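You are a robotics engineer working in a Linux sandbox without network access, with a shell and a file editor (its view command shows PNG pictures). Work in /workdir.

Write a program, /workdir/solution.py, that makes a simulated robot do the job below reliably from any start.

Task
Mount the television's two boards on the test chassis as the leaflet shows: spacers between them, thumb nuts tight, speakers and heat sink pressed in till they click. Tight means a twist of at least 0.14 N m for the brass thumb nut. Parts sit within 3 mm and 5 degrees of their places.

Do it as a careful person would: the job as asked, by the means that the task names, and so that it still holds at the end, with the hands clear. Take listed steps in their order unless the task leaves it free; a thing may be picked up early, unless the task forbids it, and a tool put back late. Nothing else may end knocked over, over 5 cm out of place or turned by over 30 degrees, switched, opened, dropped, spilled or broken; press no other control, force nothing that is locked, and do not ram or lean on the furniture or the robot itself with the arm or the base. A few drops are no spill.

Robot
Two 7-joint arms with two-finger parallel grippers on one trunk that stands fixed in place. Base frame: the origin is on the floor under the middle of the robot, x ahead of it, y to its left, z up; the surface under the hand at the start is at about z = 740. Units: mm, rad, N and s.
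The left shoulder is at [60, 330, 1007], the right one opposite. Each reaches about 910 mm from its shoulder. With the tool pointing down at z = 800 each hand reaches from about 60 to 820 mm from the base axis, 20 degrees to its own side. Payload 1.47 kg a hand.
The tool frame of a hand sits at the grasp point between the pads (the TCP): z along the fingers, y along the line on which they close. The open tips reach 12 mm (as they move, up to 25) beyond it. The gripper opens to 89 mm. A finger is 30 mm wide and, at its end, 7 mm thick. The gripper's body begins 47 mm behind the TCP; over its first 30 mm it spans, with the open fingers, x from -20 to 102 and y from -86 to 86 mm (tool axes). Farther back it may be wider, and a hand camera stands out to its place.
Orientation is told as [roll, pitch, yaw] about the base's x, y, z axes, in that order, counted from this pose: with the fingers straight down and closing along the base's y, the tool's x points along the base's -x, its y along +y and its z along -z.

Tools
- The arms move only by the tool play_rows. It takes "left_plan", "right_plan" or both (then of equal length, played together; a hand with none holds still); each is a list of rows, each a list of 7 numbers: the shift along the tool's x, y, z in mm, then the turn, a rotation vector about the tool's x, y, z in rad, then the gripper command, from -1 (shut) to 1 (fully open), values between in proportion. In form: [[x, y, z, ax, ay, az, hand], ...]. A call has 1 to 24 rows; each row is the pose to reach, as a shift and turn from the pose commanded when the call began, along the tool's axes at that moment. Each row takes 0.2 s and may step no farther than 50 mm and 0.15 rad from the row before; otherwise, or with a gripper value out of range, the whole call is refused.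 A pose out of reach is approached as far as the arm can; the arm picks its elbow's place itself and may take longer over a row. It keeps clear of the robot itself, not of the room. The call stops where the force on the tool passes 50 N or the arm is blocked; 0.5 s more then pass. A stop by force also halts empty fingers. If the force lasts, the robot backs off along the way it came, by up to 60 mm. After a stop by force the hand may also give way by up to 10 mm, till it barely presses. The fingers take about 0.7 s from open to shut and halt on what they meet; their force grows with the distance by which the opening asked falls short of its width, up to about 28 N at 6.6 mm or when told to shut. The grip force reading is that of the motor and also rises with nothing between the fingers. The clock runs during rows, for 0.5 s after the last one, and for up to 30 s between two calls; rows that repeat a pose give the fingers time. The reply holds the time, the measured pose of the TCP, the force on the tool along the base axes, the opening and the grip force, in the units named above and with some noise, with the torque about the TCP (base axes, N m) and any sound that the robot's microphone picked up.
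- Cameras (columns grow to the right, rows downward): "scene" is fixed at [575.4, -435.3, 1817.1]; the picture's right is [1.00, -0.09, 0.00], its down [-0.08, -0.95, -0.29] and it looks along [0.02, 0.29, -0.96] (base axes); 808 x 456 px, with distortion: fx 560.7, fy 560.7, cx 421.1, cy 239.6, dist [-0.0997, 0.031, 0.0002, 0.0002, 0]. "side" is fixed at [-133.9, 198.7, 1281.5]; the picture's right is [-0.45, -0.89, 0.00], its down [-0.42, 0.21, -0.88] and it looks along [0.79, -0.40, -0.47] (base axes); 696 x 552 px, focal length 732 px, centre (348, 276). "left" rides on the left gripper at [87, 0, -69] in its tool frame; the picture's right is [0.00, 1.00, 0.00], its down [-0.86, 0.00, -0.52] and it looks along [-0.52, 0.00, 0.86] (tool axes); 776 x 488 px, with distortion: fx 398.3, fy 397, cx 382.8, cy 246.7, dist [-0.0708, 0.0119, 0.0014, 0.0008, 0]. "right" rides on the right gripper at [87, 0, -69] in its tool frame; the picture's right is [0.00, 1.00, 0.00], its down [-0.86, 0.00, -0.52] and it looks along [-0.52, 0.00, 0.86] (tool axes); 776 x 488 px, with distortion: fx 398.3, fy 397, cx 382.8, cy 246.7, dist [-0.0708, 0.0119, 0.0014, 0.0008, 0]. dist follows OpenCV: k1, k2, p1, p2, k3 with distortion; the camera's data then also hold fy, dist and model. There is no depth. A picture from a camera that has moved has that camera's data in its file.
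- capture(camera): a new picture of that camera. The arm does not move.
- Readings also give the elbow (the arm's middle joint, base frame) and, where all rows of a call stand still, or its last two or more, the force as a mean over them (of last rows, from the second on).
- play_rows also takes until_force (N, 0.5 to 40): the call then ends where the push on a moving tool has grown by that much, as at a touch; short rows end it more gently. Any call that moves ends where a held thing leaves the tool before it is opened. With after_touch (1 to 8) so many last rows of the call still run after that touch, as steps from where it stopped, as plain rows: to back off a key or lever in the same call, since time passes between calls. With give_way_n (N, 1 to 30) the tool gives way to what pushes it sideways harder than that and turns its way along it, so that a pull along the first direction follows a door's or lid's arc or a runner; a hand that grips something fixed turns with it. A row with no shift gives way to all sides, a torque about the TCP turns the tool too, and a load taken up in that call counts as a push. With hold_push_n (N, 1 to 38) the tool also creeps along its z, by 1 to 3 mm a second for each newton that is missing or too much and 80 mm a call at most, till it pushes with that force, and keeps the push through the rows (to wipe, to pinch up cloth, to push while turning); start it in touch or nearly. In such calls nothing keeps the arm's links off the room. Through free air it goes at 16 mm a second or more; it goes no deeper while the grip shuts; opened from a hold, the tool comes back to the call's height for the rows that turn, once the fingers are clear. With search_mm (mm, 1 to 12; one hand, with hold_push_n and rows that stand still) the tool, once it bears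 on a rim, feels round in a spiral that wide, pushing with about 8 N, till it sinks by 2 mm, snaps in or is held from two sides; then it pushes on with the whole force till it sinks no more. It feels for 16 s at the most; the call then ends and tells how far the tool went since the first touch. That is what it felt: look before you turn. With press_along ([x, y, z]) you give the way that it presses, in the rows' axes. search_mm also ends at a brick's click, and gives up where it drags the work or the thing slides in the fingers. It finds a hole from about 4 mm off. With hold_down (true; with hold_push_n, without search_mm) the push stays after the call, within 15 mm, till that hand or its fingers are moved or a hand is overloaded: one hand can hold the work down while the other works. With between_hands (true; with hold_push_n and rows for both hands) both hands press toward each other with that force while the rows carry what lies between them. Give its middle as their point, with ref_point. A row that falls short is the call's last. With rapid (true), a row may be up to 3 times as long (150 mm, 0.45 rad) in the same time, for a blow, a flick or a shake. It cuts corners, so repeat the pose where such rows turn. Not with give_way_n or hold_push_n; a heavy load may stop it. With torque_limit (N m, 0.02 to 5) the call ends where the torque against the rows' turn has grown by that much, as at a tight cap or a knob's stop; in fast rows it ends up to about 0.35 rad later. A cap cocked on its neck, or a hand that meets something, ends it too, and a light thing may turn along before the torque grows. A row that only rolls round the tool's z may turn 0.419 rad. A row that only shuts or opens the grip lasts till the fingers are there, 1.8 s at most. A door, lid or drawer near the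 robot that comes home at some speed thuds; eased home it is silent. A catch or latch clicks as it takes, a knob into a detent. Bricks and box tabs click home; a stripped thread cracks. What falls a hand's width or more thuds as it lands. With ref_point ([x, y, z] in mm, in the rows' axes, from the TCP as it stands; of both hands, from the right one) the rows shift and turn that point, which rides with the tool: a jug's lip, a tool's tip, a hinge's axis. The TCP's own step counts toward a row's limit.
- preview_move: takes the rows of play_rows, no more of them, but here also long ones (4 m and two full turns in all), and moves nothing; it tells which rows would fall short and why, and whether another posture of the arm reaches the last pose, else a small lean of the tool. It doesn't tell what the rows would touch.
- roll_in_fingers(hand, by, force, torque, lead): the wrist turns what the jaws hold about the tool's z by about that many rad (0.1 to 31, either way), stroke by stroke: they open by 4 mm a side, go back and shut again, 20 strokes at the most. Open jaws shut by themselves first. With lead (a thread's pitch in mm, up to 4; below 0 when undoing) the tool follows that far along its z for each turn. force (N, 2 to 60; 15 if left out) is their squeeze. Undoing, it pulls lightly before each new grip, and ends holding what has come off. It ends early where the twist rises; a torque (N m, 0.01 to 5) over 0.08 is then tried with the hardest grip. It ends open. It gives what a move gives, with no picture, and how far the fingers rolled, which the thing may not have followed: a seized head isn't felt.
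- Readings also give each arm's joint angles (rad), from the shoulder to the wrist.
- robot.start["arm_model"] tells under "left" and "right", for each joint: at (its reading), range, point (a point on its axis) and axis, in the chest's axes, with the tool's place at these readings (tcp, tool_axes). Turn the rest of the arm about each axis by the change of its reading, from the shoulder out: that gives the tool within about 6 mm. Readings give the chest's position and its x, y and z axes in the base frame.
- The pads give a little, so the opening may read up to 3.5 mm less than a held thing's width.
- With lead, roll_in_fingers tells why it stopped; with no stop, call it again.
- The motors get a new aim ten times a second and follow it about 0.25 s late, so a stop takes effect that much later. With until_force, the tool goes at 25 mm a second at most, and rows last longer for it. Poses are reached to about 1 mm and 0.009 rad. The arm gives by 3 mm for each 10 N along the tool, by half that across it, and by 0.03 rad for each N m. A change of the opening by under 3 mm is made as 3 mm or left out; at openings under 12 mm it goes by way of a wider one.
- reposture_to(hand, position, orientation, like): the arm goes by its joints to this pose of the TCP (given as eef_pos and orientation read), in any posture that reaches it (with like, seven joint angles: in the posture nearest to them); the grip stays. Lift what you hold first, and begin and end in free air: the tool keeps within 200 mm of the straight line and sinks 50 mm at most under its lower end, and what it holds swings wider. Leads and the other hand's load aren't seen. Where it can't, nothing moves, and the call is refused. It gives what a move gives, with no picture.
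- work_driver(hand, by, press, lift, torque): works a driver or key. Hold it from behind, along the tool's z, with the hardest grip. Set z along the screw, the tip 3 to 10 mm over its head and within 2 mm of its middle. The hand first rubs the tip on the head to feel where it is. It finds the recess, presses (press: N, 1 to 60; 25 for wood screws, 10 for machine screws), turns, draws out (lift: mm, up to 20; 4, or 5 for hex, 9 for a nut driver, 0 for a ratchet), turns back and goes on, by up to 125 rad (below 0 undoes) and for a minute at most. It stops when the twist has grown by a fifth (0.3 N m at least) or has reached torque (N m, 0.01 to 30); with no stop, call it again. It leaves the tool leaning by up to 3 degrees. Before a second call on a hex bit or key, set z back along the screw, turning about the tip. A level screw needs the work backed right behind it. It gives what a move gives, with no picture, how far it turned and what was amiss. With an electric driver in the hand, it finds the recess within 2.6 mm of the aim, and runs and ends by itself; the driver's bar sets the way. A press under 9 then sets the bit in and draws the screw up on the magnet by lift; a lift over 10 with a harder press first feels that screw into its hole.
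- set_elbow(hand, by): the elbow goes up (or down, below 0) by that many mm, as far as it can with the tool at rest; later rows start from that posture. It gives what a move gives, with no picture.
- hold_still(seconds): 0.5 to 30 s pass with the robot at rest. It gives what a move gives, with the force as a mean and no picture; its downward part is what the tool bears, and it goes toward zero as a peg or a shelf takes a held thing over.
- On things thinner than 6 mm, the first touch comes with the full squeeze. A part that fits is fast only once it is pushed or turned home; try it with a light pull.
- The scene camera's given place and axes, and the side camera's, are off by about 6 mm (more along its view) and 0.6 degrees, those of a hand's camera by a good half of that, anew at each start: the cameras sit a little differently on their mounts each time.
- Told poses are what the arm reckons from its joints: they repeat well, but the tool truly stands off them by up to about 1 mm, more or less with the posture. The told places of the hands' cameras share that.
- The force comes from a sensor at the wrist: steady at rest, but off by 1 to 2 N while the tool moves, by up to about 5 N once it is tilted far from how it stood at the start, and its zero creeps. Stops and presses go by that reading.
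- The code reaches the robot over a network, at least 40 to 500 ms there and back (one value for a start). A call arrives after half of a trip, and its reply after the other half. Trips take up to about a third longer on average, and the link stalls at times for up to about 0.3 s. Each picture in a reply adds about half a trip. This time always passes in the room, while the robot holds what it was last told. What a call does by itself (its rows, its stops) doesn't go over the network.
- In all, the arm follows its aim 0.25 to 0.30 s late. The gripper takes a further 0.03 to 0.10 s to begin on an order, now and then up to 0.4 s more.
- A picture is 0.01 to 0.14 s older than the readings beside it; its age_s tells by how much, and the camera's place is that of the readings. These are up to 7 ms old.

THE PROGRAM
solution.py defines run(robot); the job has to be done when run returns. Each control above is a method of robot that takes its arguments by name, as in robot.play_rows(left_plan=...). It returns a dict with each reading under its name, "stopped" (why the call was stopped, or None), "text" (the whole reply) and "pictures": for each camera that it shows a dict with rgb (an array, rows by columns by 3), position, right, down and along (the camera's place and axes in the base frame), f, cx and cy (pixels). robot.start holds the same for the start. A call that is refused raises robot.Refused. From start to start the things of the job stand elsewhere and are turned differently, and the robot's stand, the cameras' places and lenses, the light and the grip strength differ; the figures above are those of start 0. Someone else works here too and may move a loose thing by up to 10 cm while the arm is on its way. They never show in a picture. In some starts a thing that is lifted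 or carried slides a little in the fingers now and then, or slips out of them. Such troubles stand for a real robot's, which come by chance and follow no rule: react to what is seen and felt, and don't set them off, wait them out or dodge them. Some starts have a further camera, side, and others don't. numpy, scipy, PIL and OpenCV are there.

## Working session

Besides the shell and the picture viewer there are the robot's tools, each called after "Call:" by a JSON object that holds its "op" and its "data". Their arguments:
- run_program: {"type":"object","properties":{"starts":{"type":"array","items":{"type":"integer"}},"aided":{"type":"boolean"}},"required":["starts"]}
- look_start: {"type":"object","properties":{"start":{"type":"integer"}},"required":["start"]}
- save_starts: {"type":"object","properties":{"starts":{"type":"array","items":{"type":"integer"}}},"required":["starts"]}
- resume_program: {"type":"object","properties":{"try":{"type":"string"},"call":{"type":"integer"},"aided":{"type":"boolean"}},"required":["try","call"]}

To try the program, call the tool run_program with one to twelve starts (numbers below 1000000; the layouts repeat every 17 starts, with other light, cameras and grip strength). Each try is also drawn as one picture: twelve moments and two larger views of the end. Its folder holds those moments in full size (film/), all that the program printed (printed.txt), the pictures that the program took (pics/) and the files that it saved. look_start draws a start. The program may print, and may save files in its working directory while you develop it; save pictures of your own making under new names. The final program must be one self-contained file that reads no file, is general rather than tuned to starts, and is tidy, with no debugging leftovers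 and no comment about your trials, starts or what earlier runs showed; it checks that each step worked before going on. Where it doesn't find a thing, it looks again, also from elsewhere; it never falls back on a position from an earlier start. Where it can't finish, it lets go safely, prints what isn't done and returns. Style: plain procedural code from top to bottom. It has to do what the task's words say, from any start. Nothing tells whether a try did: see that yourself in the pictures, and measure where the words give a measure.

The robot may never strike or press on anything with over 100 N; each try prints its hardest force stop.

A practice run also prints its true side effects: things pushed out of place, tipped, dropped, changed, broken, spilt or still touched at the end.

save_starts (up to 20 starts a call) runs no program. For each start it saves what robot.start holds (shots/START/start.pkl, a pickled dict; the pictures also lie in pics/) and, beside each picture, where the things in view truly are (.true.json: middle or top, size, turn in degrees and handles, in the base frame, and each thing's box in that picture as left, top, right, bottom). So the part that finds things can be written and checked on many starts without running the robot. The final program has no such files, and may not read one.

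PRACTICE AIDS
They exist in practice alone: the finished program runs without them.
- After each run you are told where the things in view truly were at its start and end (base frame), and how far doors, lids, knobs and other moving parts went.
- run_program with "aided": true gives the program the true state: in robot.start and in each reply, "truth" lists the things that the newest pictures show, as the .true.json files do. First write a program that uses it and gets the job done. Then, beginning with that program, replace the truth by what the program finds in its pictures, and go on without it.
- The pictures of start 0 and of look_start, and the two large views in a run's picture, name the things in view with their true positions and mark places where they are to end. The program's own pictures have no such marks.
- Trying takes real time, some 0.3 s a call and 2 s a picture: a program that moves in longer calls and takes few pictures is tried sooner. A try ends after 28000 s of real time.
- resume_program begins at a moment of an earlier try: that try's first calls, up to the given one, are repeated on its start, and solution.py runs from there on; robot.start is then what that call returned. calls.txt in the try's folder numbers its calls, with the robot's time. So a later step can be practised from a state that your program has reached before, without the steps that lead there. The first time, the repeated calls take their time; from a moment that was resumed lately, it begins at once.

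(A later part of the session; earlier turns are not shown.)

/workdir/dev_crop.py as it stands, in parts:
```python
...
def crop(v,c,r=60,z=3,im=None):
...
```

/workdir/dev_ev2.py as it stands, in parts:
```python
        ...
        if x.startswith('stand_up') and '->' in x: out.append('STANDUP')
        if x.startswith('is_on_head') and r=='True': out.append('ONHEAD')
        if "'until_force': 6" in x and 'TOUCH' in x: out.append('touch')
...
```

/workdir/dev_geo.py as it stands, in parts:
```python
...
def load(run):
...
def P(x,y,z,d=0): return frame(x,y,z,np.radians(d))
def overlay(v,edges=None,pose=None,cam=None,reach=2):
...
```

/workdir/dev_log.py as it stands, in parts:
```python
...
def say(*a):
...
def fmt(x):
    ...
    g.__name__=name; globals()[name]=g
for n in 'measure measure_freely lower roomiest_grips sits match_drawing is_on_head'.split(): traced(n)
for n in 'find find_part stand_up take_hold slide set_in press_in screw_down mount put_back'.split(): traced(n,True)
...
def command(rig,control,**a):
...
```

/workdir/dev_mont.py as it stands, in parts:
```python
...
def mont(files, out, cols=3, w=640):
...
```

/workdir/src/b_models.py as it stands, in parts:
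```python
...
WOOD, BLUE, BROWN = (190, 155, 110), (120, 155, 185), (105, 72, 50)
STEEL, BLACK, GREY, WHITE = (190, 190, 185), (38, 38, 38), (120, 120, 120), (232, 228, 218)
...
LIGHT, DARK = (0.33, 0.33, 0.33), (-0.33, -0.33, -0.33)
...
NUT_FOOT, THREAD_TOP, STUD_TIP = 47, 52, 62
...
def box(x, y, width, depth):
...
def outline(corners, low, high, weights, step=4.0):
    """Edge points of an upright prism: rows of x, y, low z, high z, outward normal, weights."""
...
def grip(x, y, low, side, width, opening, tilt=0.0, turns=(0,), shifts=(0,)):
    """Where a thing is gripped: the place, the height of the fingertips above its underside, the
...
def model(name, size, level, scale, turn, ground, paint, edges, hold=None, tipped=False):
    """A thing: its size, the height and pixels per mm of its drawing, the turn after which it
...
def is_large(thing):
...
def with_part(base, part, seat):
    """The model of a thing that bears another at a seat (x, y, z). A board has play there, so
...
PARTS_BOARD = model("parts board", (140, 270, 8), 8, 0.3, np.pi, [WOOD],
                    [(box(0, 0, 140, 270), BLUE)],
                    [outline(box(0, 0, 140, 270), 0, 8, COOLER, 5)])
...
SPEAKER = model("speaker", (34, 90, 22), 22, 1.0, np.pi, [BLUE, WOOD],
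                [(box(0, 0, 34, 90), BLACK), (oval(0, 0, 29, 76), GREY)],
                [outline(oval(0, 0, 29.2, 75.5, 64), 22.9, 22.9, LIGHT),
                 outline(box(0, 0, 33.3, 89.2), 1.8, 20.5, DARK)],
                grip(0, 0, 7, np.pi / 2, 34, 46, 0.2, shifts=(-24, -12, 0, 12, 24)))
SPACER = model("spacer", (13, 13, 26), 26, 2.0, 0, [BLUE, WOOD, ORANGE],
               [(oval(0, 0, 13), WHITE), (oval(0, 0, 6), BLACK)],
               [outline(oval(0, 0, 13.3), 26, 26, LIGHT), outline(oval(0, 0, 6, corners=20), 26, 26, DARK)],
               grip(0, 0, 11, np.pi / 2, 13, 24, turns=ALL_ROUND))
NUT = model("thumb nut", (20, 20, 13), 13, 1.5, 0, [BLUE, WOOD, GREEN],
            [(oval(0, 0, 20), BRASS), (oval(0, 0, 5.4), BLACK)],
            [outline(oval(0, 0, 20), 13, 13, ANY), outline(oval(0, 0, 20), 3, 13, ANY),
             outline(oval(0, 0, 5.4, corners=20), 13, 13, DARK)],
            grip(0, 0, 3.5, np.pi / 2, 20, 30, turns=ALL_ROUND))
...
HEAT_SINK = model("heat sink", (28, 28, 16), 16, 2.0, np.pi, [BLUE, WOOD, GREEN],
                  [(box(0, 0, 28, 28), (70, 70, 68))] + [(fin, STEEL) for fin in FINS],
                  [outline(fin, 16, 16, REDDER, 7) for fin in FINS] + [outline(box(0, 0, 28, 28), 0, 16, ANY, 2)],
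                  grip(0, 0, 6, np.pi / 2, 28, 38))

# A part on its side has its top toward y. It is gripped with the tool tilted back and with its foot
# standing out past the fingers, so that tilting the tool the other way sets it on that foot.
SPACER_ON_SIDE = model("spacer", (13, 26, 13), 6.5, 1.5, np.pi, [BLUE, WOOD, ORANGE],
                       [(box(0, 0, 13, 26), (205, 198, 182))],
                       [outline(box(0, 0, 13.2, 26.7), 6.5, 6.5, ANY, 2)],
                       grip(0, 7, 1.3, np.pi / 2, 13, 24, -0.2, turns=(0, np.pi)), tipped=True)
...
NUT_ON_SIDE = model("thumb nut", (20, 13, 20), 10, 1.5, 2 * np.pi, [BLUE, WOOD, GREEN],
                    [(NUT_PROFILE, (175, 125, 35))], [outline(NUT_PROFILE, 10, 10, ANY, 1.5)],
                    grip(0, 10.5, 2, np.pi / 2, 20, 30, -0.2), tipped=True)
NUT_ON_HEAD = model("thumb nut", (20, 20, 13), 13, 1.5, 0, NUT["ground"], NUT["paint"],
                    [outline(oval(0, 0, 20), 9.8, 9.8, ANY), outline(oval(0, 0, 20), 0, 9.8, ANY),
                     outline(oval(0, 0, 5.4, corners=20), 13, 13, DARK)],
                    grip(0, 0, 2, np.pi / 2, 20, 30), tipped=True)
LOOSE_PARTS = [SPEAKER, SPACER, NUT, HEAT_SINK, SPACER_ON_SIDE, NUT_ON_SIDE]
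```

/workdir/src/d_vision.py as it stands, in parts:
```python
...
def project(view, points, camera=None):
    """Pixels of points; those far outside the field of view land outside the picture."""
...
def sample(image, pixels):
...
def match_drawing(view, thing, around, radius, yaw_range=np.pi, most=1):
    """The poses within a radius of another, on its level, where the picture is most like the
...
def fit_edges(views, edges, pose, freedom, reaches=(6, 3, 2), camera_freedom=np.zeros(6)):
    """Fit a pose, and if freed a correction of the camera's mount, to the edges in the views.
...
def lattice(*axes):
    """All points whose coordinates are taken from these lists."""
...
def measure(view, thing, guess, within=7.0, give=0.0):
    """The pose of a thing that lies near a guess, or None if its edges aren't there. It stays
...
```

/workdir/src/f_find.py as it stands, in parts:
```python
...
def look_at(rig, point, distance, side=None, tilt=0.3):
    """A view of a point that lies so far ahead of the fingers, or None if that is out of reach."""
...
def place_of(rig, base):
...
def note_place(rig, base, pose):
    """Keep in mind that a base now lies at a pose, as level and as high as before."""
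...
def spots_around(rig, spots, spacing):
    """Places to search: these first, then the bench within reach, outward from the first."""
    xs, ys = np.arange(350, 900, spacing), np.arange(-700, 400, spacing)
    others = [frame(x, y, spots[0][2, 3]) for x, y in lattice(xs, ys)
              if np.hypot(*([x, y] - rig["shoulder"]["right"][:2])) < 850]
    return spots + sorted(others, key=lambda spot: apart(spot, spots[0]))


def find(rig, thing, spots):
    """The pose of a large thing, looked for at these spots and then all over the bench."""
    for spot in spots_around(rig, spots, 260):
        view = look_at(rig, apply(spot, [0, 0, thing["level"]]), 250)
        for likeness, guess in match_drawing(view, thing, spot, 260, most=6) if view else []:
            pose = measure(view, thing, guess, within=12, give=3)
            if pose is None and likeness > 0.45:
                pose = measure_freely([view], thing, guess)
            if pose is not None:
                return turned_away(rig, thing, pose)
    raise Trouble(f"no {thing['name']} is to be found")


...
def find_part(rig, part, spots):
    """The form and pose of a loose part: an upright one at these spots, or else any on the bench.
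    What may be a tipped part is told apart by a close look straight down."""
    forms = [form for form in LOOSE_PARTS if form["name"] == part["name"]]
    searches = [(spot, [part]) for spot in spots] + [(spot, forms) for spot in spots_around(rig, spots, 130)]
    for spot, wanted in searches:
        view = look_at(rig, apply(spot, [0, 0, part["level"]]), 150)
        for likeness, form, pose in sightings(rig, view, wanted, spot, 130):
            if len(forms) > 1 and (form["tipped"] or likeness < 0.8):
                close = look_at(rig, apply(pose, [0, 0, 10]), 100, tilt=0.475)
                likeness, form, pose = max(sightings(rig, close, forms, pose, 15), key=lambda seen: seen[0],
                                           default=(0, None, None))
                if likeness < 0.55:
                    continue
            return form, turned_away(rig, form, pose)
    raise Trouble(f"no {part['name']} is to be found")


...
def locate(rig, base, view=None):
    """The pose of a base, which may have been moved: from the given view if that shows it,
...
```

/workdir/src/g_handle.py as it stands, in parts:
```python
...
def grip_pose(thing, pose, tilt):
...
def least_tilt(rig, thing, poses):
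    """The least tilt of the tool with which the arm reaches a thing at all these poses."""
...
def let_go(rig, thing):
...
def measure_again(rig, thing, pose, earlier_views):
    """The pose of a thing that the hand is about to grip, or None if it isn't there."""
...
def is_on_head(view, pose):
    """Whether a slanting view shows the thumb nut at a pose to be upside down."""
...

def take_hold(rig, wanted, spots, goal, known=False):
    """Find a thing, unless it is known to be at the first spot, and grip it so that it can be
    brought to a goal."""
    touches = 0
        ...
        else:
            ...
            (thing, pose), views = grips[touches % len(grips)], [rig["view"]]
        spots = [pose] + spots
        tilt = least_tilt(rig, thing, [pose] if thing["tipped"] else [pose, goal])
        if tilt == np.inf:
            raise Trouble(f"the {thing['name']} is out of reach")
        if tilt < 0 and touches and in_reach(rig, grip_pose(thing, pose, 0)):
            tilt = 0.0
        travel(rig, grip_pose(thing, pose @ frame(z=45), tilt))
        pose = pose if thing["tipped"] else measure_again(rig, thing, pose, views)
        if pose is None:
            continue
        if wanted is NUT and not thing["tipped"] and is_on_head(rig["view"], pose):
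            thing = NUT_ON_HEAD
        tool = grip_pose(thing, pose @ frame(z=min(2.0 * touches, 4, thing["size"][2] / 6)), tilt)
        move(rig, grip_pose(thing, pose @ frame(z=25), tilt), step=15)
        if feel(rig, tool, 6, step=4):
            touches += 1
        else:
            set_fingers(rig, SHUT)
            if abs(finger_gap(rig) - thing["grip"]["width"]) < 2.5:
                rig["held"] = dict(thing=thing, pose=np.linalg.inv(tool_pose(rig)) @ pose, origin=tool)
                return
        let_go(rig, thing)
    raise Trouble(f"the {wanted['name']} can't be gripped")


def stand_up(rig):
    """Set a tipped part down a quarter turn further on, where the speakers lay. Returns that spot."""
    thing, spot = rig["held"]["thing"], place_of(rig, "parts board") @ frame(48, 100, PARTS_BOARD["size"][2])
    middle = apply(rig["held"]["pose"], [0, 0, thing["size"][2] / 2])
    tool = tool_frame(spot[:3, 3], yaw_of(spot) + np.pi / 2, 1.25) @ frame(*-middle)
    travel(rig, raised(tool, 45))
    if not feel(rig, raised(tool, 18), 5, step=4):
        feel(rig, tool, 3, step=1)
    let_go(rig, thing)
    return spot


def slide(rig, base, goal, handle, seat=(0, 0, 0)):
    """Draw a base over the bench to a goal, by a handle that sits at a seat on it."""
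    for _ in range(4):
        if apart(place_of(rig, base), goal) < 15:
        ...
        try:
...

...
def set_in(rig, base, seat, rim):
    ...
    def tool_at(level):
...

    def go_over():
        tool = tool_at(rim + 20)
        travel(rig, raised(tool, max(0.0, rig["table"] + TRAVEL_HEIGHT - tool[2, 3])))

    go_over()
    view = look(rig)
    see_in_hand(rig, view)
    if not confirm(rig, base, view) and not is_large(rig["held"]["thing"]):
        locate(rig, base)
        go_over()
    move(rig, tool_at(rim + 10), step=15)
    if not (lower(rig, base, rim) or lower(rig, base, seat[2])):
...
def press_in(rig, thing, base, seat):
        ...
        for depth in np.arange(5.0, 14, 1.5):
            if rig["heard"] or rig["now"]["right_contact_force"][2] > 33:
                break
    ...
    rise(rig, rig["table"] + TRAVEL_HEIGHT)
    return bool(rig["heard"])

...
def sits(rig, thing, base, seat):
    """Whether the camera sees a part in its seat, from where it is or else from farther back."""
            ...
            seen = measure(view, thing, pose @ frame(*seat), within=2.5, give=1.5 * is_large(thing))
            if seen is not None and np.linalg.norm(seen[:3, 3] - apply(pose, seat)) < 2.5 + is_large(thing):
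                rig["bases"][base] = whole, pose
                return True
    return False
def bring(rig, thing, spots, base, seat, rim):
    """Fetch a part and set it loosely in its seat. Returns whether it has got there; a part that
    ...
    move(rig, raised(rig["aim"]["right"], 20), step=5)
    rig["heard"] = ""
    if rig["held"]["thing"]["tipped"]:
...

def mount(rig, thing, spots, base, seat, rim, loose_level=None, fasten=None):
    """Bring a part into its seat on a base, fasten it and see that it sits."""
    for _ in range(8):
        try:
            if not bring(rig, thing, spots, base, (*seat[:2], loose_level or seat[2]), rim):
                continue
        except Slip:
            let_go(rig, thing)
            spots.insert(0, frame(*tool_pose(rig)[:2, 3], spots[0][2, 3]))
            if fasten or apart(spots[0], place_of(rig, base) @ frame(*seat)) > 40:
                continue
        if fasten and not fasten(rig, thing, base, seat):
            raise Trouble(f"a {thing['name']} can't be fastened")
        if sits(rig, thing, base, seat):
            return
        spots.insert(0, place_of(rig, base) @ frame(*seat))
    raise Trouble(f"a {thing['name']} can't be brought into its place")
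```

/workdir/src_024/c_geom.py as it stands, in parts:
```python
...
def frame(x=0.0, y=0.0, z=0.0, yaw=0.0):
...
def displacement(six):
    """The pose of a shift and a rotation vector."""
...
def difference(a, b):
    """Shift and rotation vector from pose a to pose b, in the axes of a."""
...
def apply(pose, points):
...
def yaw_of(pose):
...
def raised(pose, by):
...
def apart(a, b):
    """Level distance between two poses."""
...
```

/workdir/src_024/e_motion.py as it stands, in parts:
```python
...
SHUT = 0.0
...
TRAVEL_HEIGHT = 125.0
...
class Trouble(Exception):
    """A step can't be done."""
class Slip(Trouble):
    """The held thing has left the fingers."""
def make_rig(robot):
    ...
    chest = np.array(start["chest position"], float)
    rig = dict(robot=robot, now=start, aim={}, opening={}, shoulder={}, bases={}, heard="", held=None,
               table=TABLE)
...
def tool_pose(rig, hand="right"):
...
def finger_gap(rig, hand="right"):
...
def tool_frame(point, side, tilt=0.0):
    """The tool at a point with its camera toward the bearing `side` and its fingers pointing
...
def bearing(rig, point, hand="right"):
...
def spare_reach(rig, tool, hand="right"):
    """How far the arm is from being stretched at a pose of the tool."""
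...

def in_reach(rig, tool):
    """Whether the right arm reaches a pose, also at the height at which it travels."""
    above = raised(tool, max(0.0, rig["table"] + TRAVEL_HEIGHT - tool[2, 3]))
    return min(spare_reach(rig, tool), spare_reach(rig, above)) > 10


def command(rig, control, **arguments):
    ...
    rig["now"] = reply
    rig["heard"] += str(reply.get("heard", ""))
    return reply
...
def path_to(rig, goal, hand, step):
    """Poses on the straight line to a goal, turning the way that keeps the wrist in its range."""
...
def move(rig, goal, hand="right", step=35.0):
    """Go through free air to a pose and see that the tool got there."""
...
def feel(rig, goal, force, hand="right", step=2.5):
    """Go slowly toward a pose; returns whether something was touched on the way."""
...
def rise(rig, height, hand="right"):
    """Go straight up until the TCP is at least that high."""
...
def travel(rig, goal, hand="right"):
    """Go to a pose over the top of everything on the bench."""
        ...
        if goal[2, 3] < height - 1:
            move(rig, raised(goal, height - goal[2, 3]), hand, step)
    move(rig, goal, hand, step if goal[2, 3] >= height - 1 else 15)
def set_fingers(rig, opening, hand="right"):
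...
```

```bash
cd /workdir && cp -r src src_026 && python3 - <<'E'
import re
def sub(f,a,b):
    s=open(f).read(); assert s.count(a)==1,(f,a,s.count(a)); open(f,'w').write(s.replace(a,b))
f='src/b_models.py'
sub(f,"LOOSE_PARTS = [SPEAKER, SPACER, NUT, HEAT_SINK, SPACER_ON_SIDE, NUT_ON_SIDE]",
'''SPEAKER_ON_SIDE = model("speaker", (22, 90, 34), 34, 1.0, np.pi, [BLUE, WOOD, STEEL],
                        [(box(0, 0, 22, 90), BLACK)], [outline(box(0, 0, 21.6, 89.2), 1.8, 32.5, DARK)],
                        grip(0, 0, 19, np.pi / 2, 22, 32, 0.3, shifts=(-12, 0, 12)), tipped=True)
LOOSE_PARTS = [SPEAKER, SPACER, NUT, HEAT_SINK, SPEAKER_ON_SIDE, SPACER_ON_SIDE, NUT_ON_SIDE]''')
sub(f,"# A part on its side has its top toward y. It is gripped with the tool tilted back and with its foot\n# standing out past the fingers, so that tilting the tool the other way sets it on that foot.",
"# A round part on its side has its top toward y. It is gripped with the tool tilted back and with its\n# foot standing out past the fingers, so that tilting the tool the other way sets it on that foot.")
f='src/e_motion.py'
sub(f,'''def in_reach(rig, tool):
    """Whether the right arm reaches a pose, also at the height at which it travels."""
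    above = raised(tool, max(0.0, rig["table"] + TRAVEL_HEIGHT - tool[2, 3]))
    return min(spare_reach(rig, tool), spare_reach(rig, above)) > 10
''','''def overhead(rig, tool):
    """A pose of the tool, raised if need be to the height at which it travels."""
    return raised(tool, max(0.0, rig["table"] + TRAVEL_HEIGHT - tool[2, 3]))


def in_reach(rig, tool):
    return min(spare_reach(rig, tool), spare_reach(rig, overhead(rig, tool))) > 10
''')
sub(f,'''    rig["heard"] += str(reply.get("heard", ""))''','''    rig["clicked"] |= any(sound in str(reply.get("heard")) for sound in ("snap", "click"))''')
sub(f,'''bases={}, heard="", held=None,''','''bases={}, clicked=False, held=None,''')
sub(f,'''            move(rig, raised(goal, height - goal[2, 3]), hand, step)''','''            move(rig, overhead(rig, goal), hand, step)''')
f='src/f_find.py'
sub(f,'''    """Places to search: these first, then the bench within reach, outward from the first."""
    xs, ys = np.arange(350, 900, spacing), np.arange(-700, 400, spacing)
    others = [frame(x, y, spots[0][2, 3]) for x, y in lattice(xs, ys)
              if np.hypot(*([x, y] - rig["shoulder"]["right"][:2])) < 850]
    return spots + sorted(others, key=lambda spot: apart(spot, spots[0]))
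''','''    """Places to search: these first, then those round the first that the arm gets to with ease."""
    steps = spacing * np.arange(-2, 3)
    others = [frame(x, y) @ spots[0] for x, y in sorted(lattice(steps, steps), key=np.linalg.norm)]
    return spots + [spot for spot in others if 0 < apart(spot, spots[0]) < 300 and spot[0, 3] > 350
                    and spot[1, 3] < 200 and apart(spot, frame(*rig["shoulder"]["right"])) < 850]
''')
sub(f,"looked for at these spots and then all over the bench.","looked for at these spots and then round about.")
sub(f,"an upright one at these spots, or else any on the bench.","an upright one at these spots, or else any round about.")
f='src/g_handle.py'
sub(f,'''def take_hold(rig, wanted''','''def way_of_cone(rig, pose):
    """Whether a speaker on its side has its grey cone toward x (1) or away from it (-1)."""
    near = 1 if apply(np.linalg.inv(pose), rig["shoulder"]["right"])[0] > 0 else -1
    view = look_at(rig, apply(pose, [75 * near, 0, 17]), 150, tilt=0.5)
    if view is None:
        raise Trouble("a speaker on its side is out of reach")
    middle, ends = (np.median(sample(view["rgb"], project(view, apply(pose, lattice([11 * near], ys, [13, 17, 21])))))
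                    for ys in ([-20, 0, 20], [-41.5, 41.5]))
    return near if middle > 1.5 * ends else -near


def take_hold(rig, wanted''')
s=open(f).read()
a=s.index("        spots = [pose] + spots\n"); b=s.index("def slide(")
s=s[:a]+'''        spots = [pose] + spots
        if wanted is SPEAKER and thing["tipped"]:
            thing = dict(thing, cone=way_of_cone(rig, pose))
        tilt = least_tilt(rig, thing, [pose] if thing["tipped"] else [pose, goal])
        if tilt == np.inf:
            raise Trouble(f"the {thing['name']} is out of reach")
        if tilt < 0 and touches and in_reach(rig, grip_pose(thing, pose, 0)):
            tilt = 0.0
        hover = grip_pose(thing, pose @ frame(z=45), tilt)
        travel(rig, overhead(rig, hover))
        touched = feel(rig, hover, 6, step=5)
        if not touched:
            pose = pose if thing["tipped"] else measure_again(rig, thing, pose, views)
            if pose is None:
                continue
            if wanted is NUT and not thing["tipped"] and is_on_head(rig["view"], pose):
                thing = NUT_ON_HEAD
            tool = grip_pose(thing, pose @ frame(z=min(2.0 * touches, 4, thing["size"][2] / 6)), tilt)
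            move(rig, grip_pose(thing, pose @ frame(z=45), tilt), step=15)
            touched = feel(rig, tool, 6, step=4)
        if not touched:
            set_fingers(rig, SHUT)
            if abs(finger_gap(rig) - thing["grip"]["width"]) < 2.5:
                rig["held"] = dict(thing=thing, pose=np.linalg.inv(tool_pose(rig)) @ pose, origin=tool)
                return
        touches += touched
        let_go(rig, thing)
    raise Trouble(f"the {wanted['name']} can't be gripped")


def stand_up(rig):
    """Set a tipped part down where the speakers lay, turned so far that it settles a quarter turn
    further on. Returns that spot."""
    thing, board = rig["held"]["thing"], place_of(rig, "parts board") @ frame(z=PARTS_BOARD["size"][2])
    middle = rig["held"]["pose"] @ frame(z=thing["size"][2] / 2)
    if "cone" in thing:
        spot = board @ frame(0, 85)
        tool = spot @ displacement([0, 0, 0, 0, -0.8 * thing["cone"], 0]) @ np.linalg.inv(middle)
    else:
        spot = board @ frame(48, 100)
        tool = spot @ tool_frame((0, 0, 0), np.pi / 2, 1.25) @ frame(*-middle[:3, 3])
    travel(rig, raised(tool, 55))
    if not feel(rig, raised(tool, 25), 5, step=4):
        feel(rig, tool, 3, step=1)
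    set_fingers(rig, thing["grip"]["opening"])
    rig["held"] = None
    move(rig, rig["aim"]["right"] @ frame(z=-25), step=5)
    return spot


'''+s[b:]
open(f,'w').write(s)
sub(f,'''    def go_over():
        tool = tool_at(rim + 20)
        travel(rig, raised(tool, max(0.0, rig["table"] + TRAVEL_HEIGHT - tool[2, 3])))

    go_over()
''','''    travel(rig, overhead(rig, tool_at(rim + 20)))
''')
sub(f,'''        locate(rig, base)
        go_over()
''','''        locate(rig, base)
        travel(rig, overhead(rig, tool_at(rim + 20)))
''')
sub(f,'''if rig["heard"] or rig''','''if rig["clicked"] or rig''')
sub(f,'''    return bool(rig["heard"])''','''    return rig["clicked"]''')
sub(f,'''    rig["heard"] = ""''','''    rig["clicked"] = False''')
sub(f,'''< 2.5 + is_large(thing):
                rig["bases"][base] = whole, pose
''','''< 1.8 + is_large(thing):
                note_place(rig, base, pose)
''')
s=open(f).read()
a=s.index("def mount(rig")
s=s[:a]+'''def mount(rig, thing, spots, base, seat, rim, loose_level=None, fasten=None):
    """Bring a part into its seat on a base, fasten it and see that it sits."""
    loose_seat = *seat[:2], loose_level or seat[2]
    for _ in range(8):
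        try:
            if not bring(rig, thing, spots, base, loose_seat, rim):
                continue
        except Slip:
            let_go(rig, thing)
            spots.insert(0, frame(*tool_pose(rig)[:2, 3], spots[0][2, 3]))
            if apart(spots[0], place_of(rig, base) @ frame(*seat)) > 40 or not sits(rig, thing, base, loose_seat):
                continue
        if (fasten is None or fasten(rig, thing, base, seat)) and sits(rig, thing, base, seat):
            rig["bases"][base] = with_part(rig["bases"][base][0], thing, seat), place_of(rig, base)
            return
        spots.insert(0, place_of(rig, base) @ frame(*seat))
    raise Trouble(f"a {thing['name']} can't be fixed in its place")
'''
open(f,'w').write(s)
E
./build.sh; cat > t.py <<'E'
from dev_crop import *
ims=[]
for run,i,c in [('026_start37',13,(681,89,749)),('026_start41',13,(639,12,749)),('026_start46',15,(498,-156,749))]:
    L=load(run)
    for j in range(i,i+9):
        v=L[j]
        r=match_drawing(v,SPEAKER_ON_SIDE,P(*c),130,most=6)
        out=[]
        for lk,g in r:
            m=measure(v,SPEAKER_ON_SIDE,g)
            out.append((round(float(lk),2),g[:2,3].round(),None if m is None else (m[:2,3].round(1),round(np.degrees(yaw_of(m)),1),fit_edges([v],SPEAKER_ON_SIDE['edges'],m,[2,2,0,0,0,.05],(2,))[2:])))
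            if m is not None:
                eye=apply(np.linalg.inv(m),v['camera'][:3,3]); near=np.sign(eye[0])
                mid,ends=(np.median(sample(v["rgb"], project(v, apply(m, lattice([11 * near], ys, [13, 17, 21]))))) for ys in ([-20, 0, 20], [-41.5, 41.5]))
                out.append(('eye',eye.round(),mid.round(),ends.round()))
                if abs(eye[0])>50 and len(ims)<12: ims.append(crop(v,apply(m,[0,0,17]),90,2,overlay(v,SPEAKER_ON_SIDE['edges'],m)))
        print(run,j,out)
mont(ims,'/workdir/v/a.png',4,340)
E
python3 t.py | sed 's/array//g; s/np.float[0-9]*//g' | cut -c1-330
```

```text
built
026_start37 13 [(0.78, ([681.,  89.]), (([681.2,  89.1]), (-33.2), (0.9629629629629629, 52))), ('eye', ([-16., -14., 255.]), (79.0), (76.0)), (0.66, ([593., 115.]), None)]
026_start37 14 []
026_start37 15 [(0.79, ([681.,  89.]), (([681.2,  88.9]), (-33.1), (0.9444444444444444, 51))), ('eye', ([-16., -13., 257.]), (80.0), (82.0)), (0.66, ([593., 114.]), None)]
026_start37 16 []
026_start37 17 [(0.65, ([677.,  90.]), (([681.4,  88.5]), (-33.1), (0.9782608695652174, 45))), ('eye', ([-44., -26., 255.]), (34.0), (38.0))]
026_start37 18 [(0.66, ([682.,  90.]), (([681.4,  89.9]), (-33.0), (0.8333333333333334, 45))), ('eye', ([ 68.,  40., 255.]), (56.0), (48.0))]
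026_start37 19 [(0.76, ([591.,  99.]), None)]
026_start37 20 [(0.68, ([671., 101.]), None)]
026_start37 21 [(0.78, ([605.,  99.]), None)]
026_start41 13 [(0.91, ([638.,  11.]), (([638.2,  11.1]), (-77.8), (0.9074074074074074, 49))), ('eye', ([  3.,   6., 259.]), (54.0), (79.0))]
026_start41 14 [(0.73, ([568.,  89.]), None), (0.68, ([625.,  32.]), None)]
026_start41 15 [(0.91, ([639.,  11.]), (([638.3,  10.9]), (-77.8), (0.9074074074074074, 49))), ('eye', ([  3.,   7., 258.]), (58.0), (80.0))]
026_start41 16 [(0.72, ([569.,  89.]), None), (0.69, ([626.,  32.]), None)]
026_start41 17 [(0.76, ([639.,   9.]), (([639.2,  10. ]), (-77.8), (0.82, 41))), ('eye', ([ 49., -20., 258.]), (65.0), (61.0)), (0.67, ([596.,  44.]), None)]
026_start41 18 [(0.69, ([635.,  20.]), None)]
026_start41 19 [(0.73, ([610.,  45.]), None)]
026_start41 20 []
026_start41 21 []
026_start46 15 [(0.81, ([ 499., -156.]), (([ 497.1, -156.7]), (23.5), (0.9814814814814815, 53))), ('eye', ([ 33.,  35., 259.]), (43.0), (69.0)), (0.65, ([483., -60.]), None)]
026_start46 16 []
026_start46 17 [(0.8, ([ 499., -156.]), (([ 497.2, -156.5]), (23.5), (0.9444444444444444, 51))), ('eye', ([ 32.,  35., 260.]), (42.0), (70.0)), (0.65, ([483., -59.]), None)]
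026_start46 18 []
026_start46 19 [(0.85, ([ 497., -157.]), (([ 497.4, -156.6]), (23.6), (0.9444444444444444, 51))), ('eye', ([ -9., -14., 259.]), (58.0), (87.0)), (0.72, ([482., -67.]), None)]
026_start46 20 [(0.69, ([ 497., -148.]), (([ 497.7, -156.3]), (23.6), (1.0, 54))), ('eye', ([ 43., 109., 259.]), (40.0), (58.0))]
026_start46 21 [(0.67, ([497., -67.]), None)]
026_start46 22 []
026_start46 23 []
```

View /workdir/v/a.png

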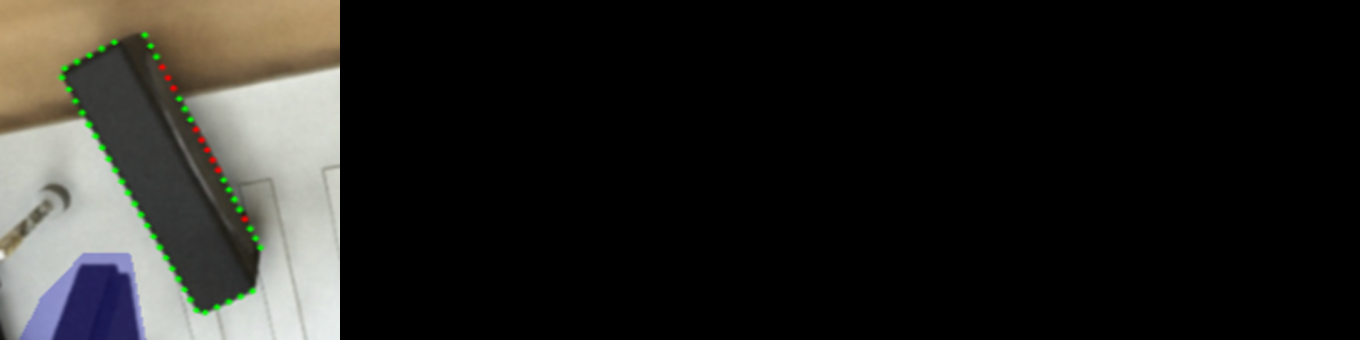

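```bash
cd /workdir && python3 - <<'E'
def sub(f,a,b):
    s=open(f).read(); assert s.count(a)==1,(f,a,s.count(a)); open(f,'w').write(s.replace(a,b))
f='src/g_handle.py'
sub(f,"apply(pose, [75 * near, 0, 17]), 150, tilt=0.5)","apply(pose, [100 * near, 0, 17]), 110, tilt=0.7)")
sub(f,"middle > 1.5 * ends","middle > 1.2 * ends")
sub('dev_log.py',"match_drawing is_on_head'","match_drawing is_on_head way_of_cone'")
sub('dev_ev2.py',"        if x.startswith('is_on_head')","        if x.startswith('way_of_cone'): out.append('cone='+r)\n        if x.startswith('is_on_head')")
E
cat > dev_x2.py <<'E'

# ---- fault injection: drop parts on purpose
PLAN={'rows':None,'rng':None,'n':{}}
ODDS={'speaker':.7,'supply board':.2,'signal board':.1,'spacer':.3,'thumb nut':.3,'heat sink':.4}
MOST={'speaker':1,'supply board':1,'signal board':1,'spacer':1,'thumb nut':1,'heat sink':1}
_take2,_play2=take_hold,play
def take_hold(rig,wanted,spots,goal,known=False):
    PLAN['rows']=None
    _take2(rig,wanted,spots,goal,known=known)
    if PLAN['rng'] is None: PLAN['rng']=np.random.default_rng(int(np.asarray(rig['robot'].start['pictures']['right']['rgb']).sum())+SEED)
    rng,t=PLAN['rng'],rig['held']['thing']
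    if not known and not t['tipped'] and PLAN['n'].get(t['name'],0)<MOST[t['name']] and rng.random()<ODDS[t['name']]:
        PLAN['n'][t['name']]=PLAN['n'].get(t['name'],0)+1
        PLAN['rows']=int(rng.integers(7,20))
def play(rig,poses,hand='right',**o):
    if PLAN['rows'] is not None and rig['held']:
        if len(poses)>PLAN['rows']:
            k=PLAN['rows']; PLAN['rows']=None
            t=rig['held']['thing']; rig['held']=None
            g=float(np.interp(t['grip']['width']+5,[0,21.5,44.8,88.8],[-1,-.5,0,1]))
            if t['name']=='speaker' and ROLL:
                _play2(rig,poses[:k+1]); a=overhead(rig,rig['aim'][hand]); rng=PLAN['rng']
                p=frame(*a[:3,3],bearing(rig,a[:3,3])+rng.uniform(-.5,.5))@frame(0,-10,5)@displacement([0,0,0,rng.choice([-1.3,1.3]),0,0])@tool_frame((0,0,0),0,.7)
                rise(rig,a[2,3]); _play2(rig,path_to(rig,p,hand,25)); set_fingers(rig,50); _play2(rig,path_to(rig,a,hand,25))
            else:
                rows=[[*map(float,difference(rig['aim'][hand],p)),-1.0 if i<k else g] for i,p in enumerate(poses[:k+1])][:23]
                rows[-1][-1]=g
                command(rig,'play_rows',right_plan=rows+[rows[-1]]); rig['aim'][hand]=tool_pose(rig); rig['opening'][hand]=t['grip']['width']+5
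            say('INJECT',t['name'],fmt(tool_pose(rig))); raise Slip('injected')
        PLAN['rows']-=len(poses)
    return _play2(rig,poses,hand,**o)
def screw_down(rig,thing,base,seat): return True
NUT_FOOT=THREAD_TOP
SEED=0; ROLL=True
E
./build.sh dev_log.py dev_x2.py; python3 dev_lint.py | grep -v "unused local"
```

```text
built
unused ['BLUER', 'REDDER', '_', 'clip_corners']
long 1176 131
long 1177 179
long 1187 155
long 1195 181
long 1199 204
long 1203 176
long 1204 235
long 1213 151
long 1216 178
long 1223 176
long 1233 137
long 1246 163
long 1247 125
long 1249 125
long 1251 143
```

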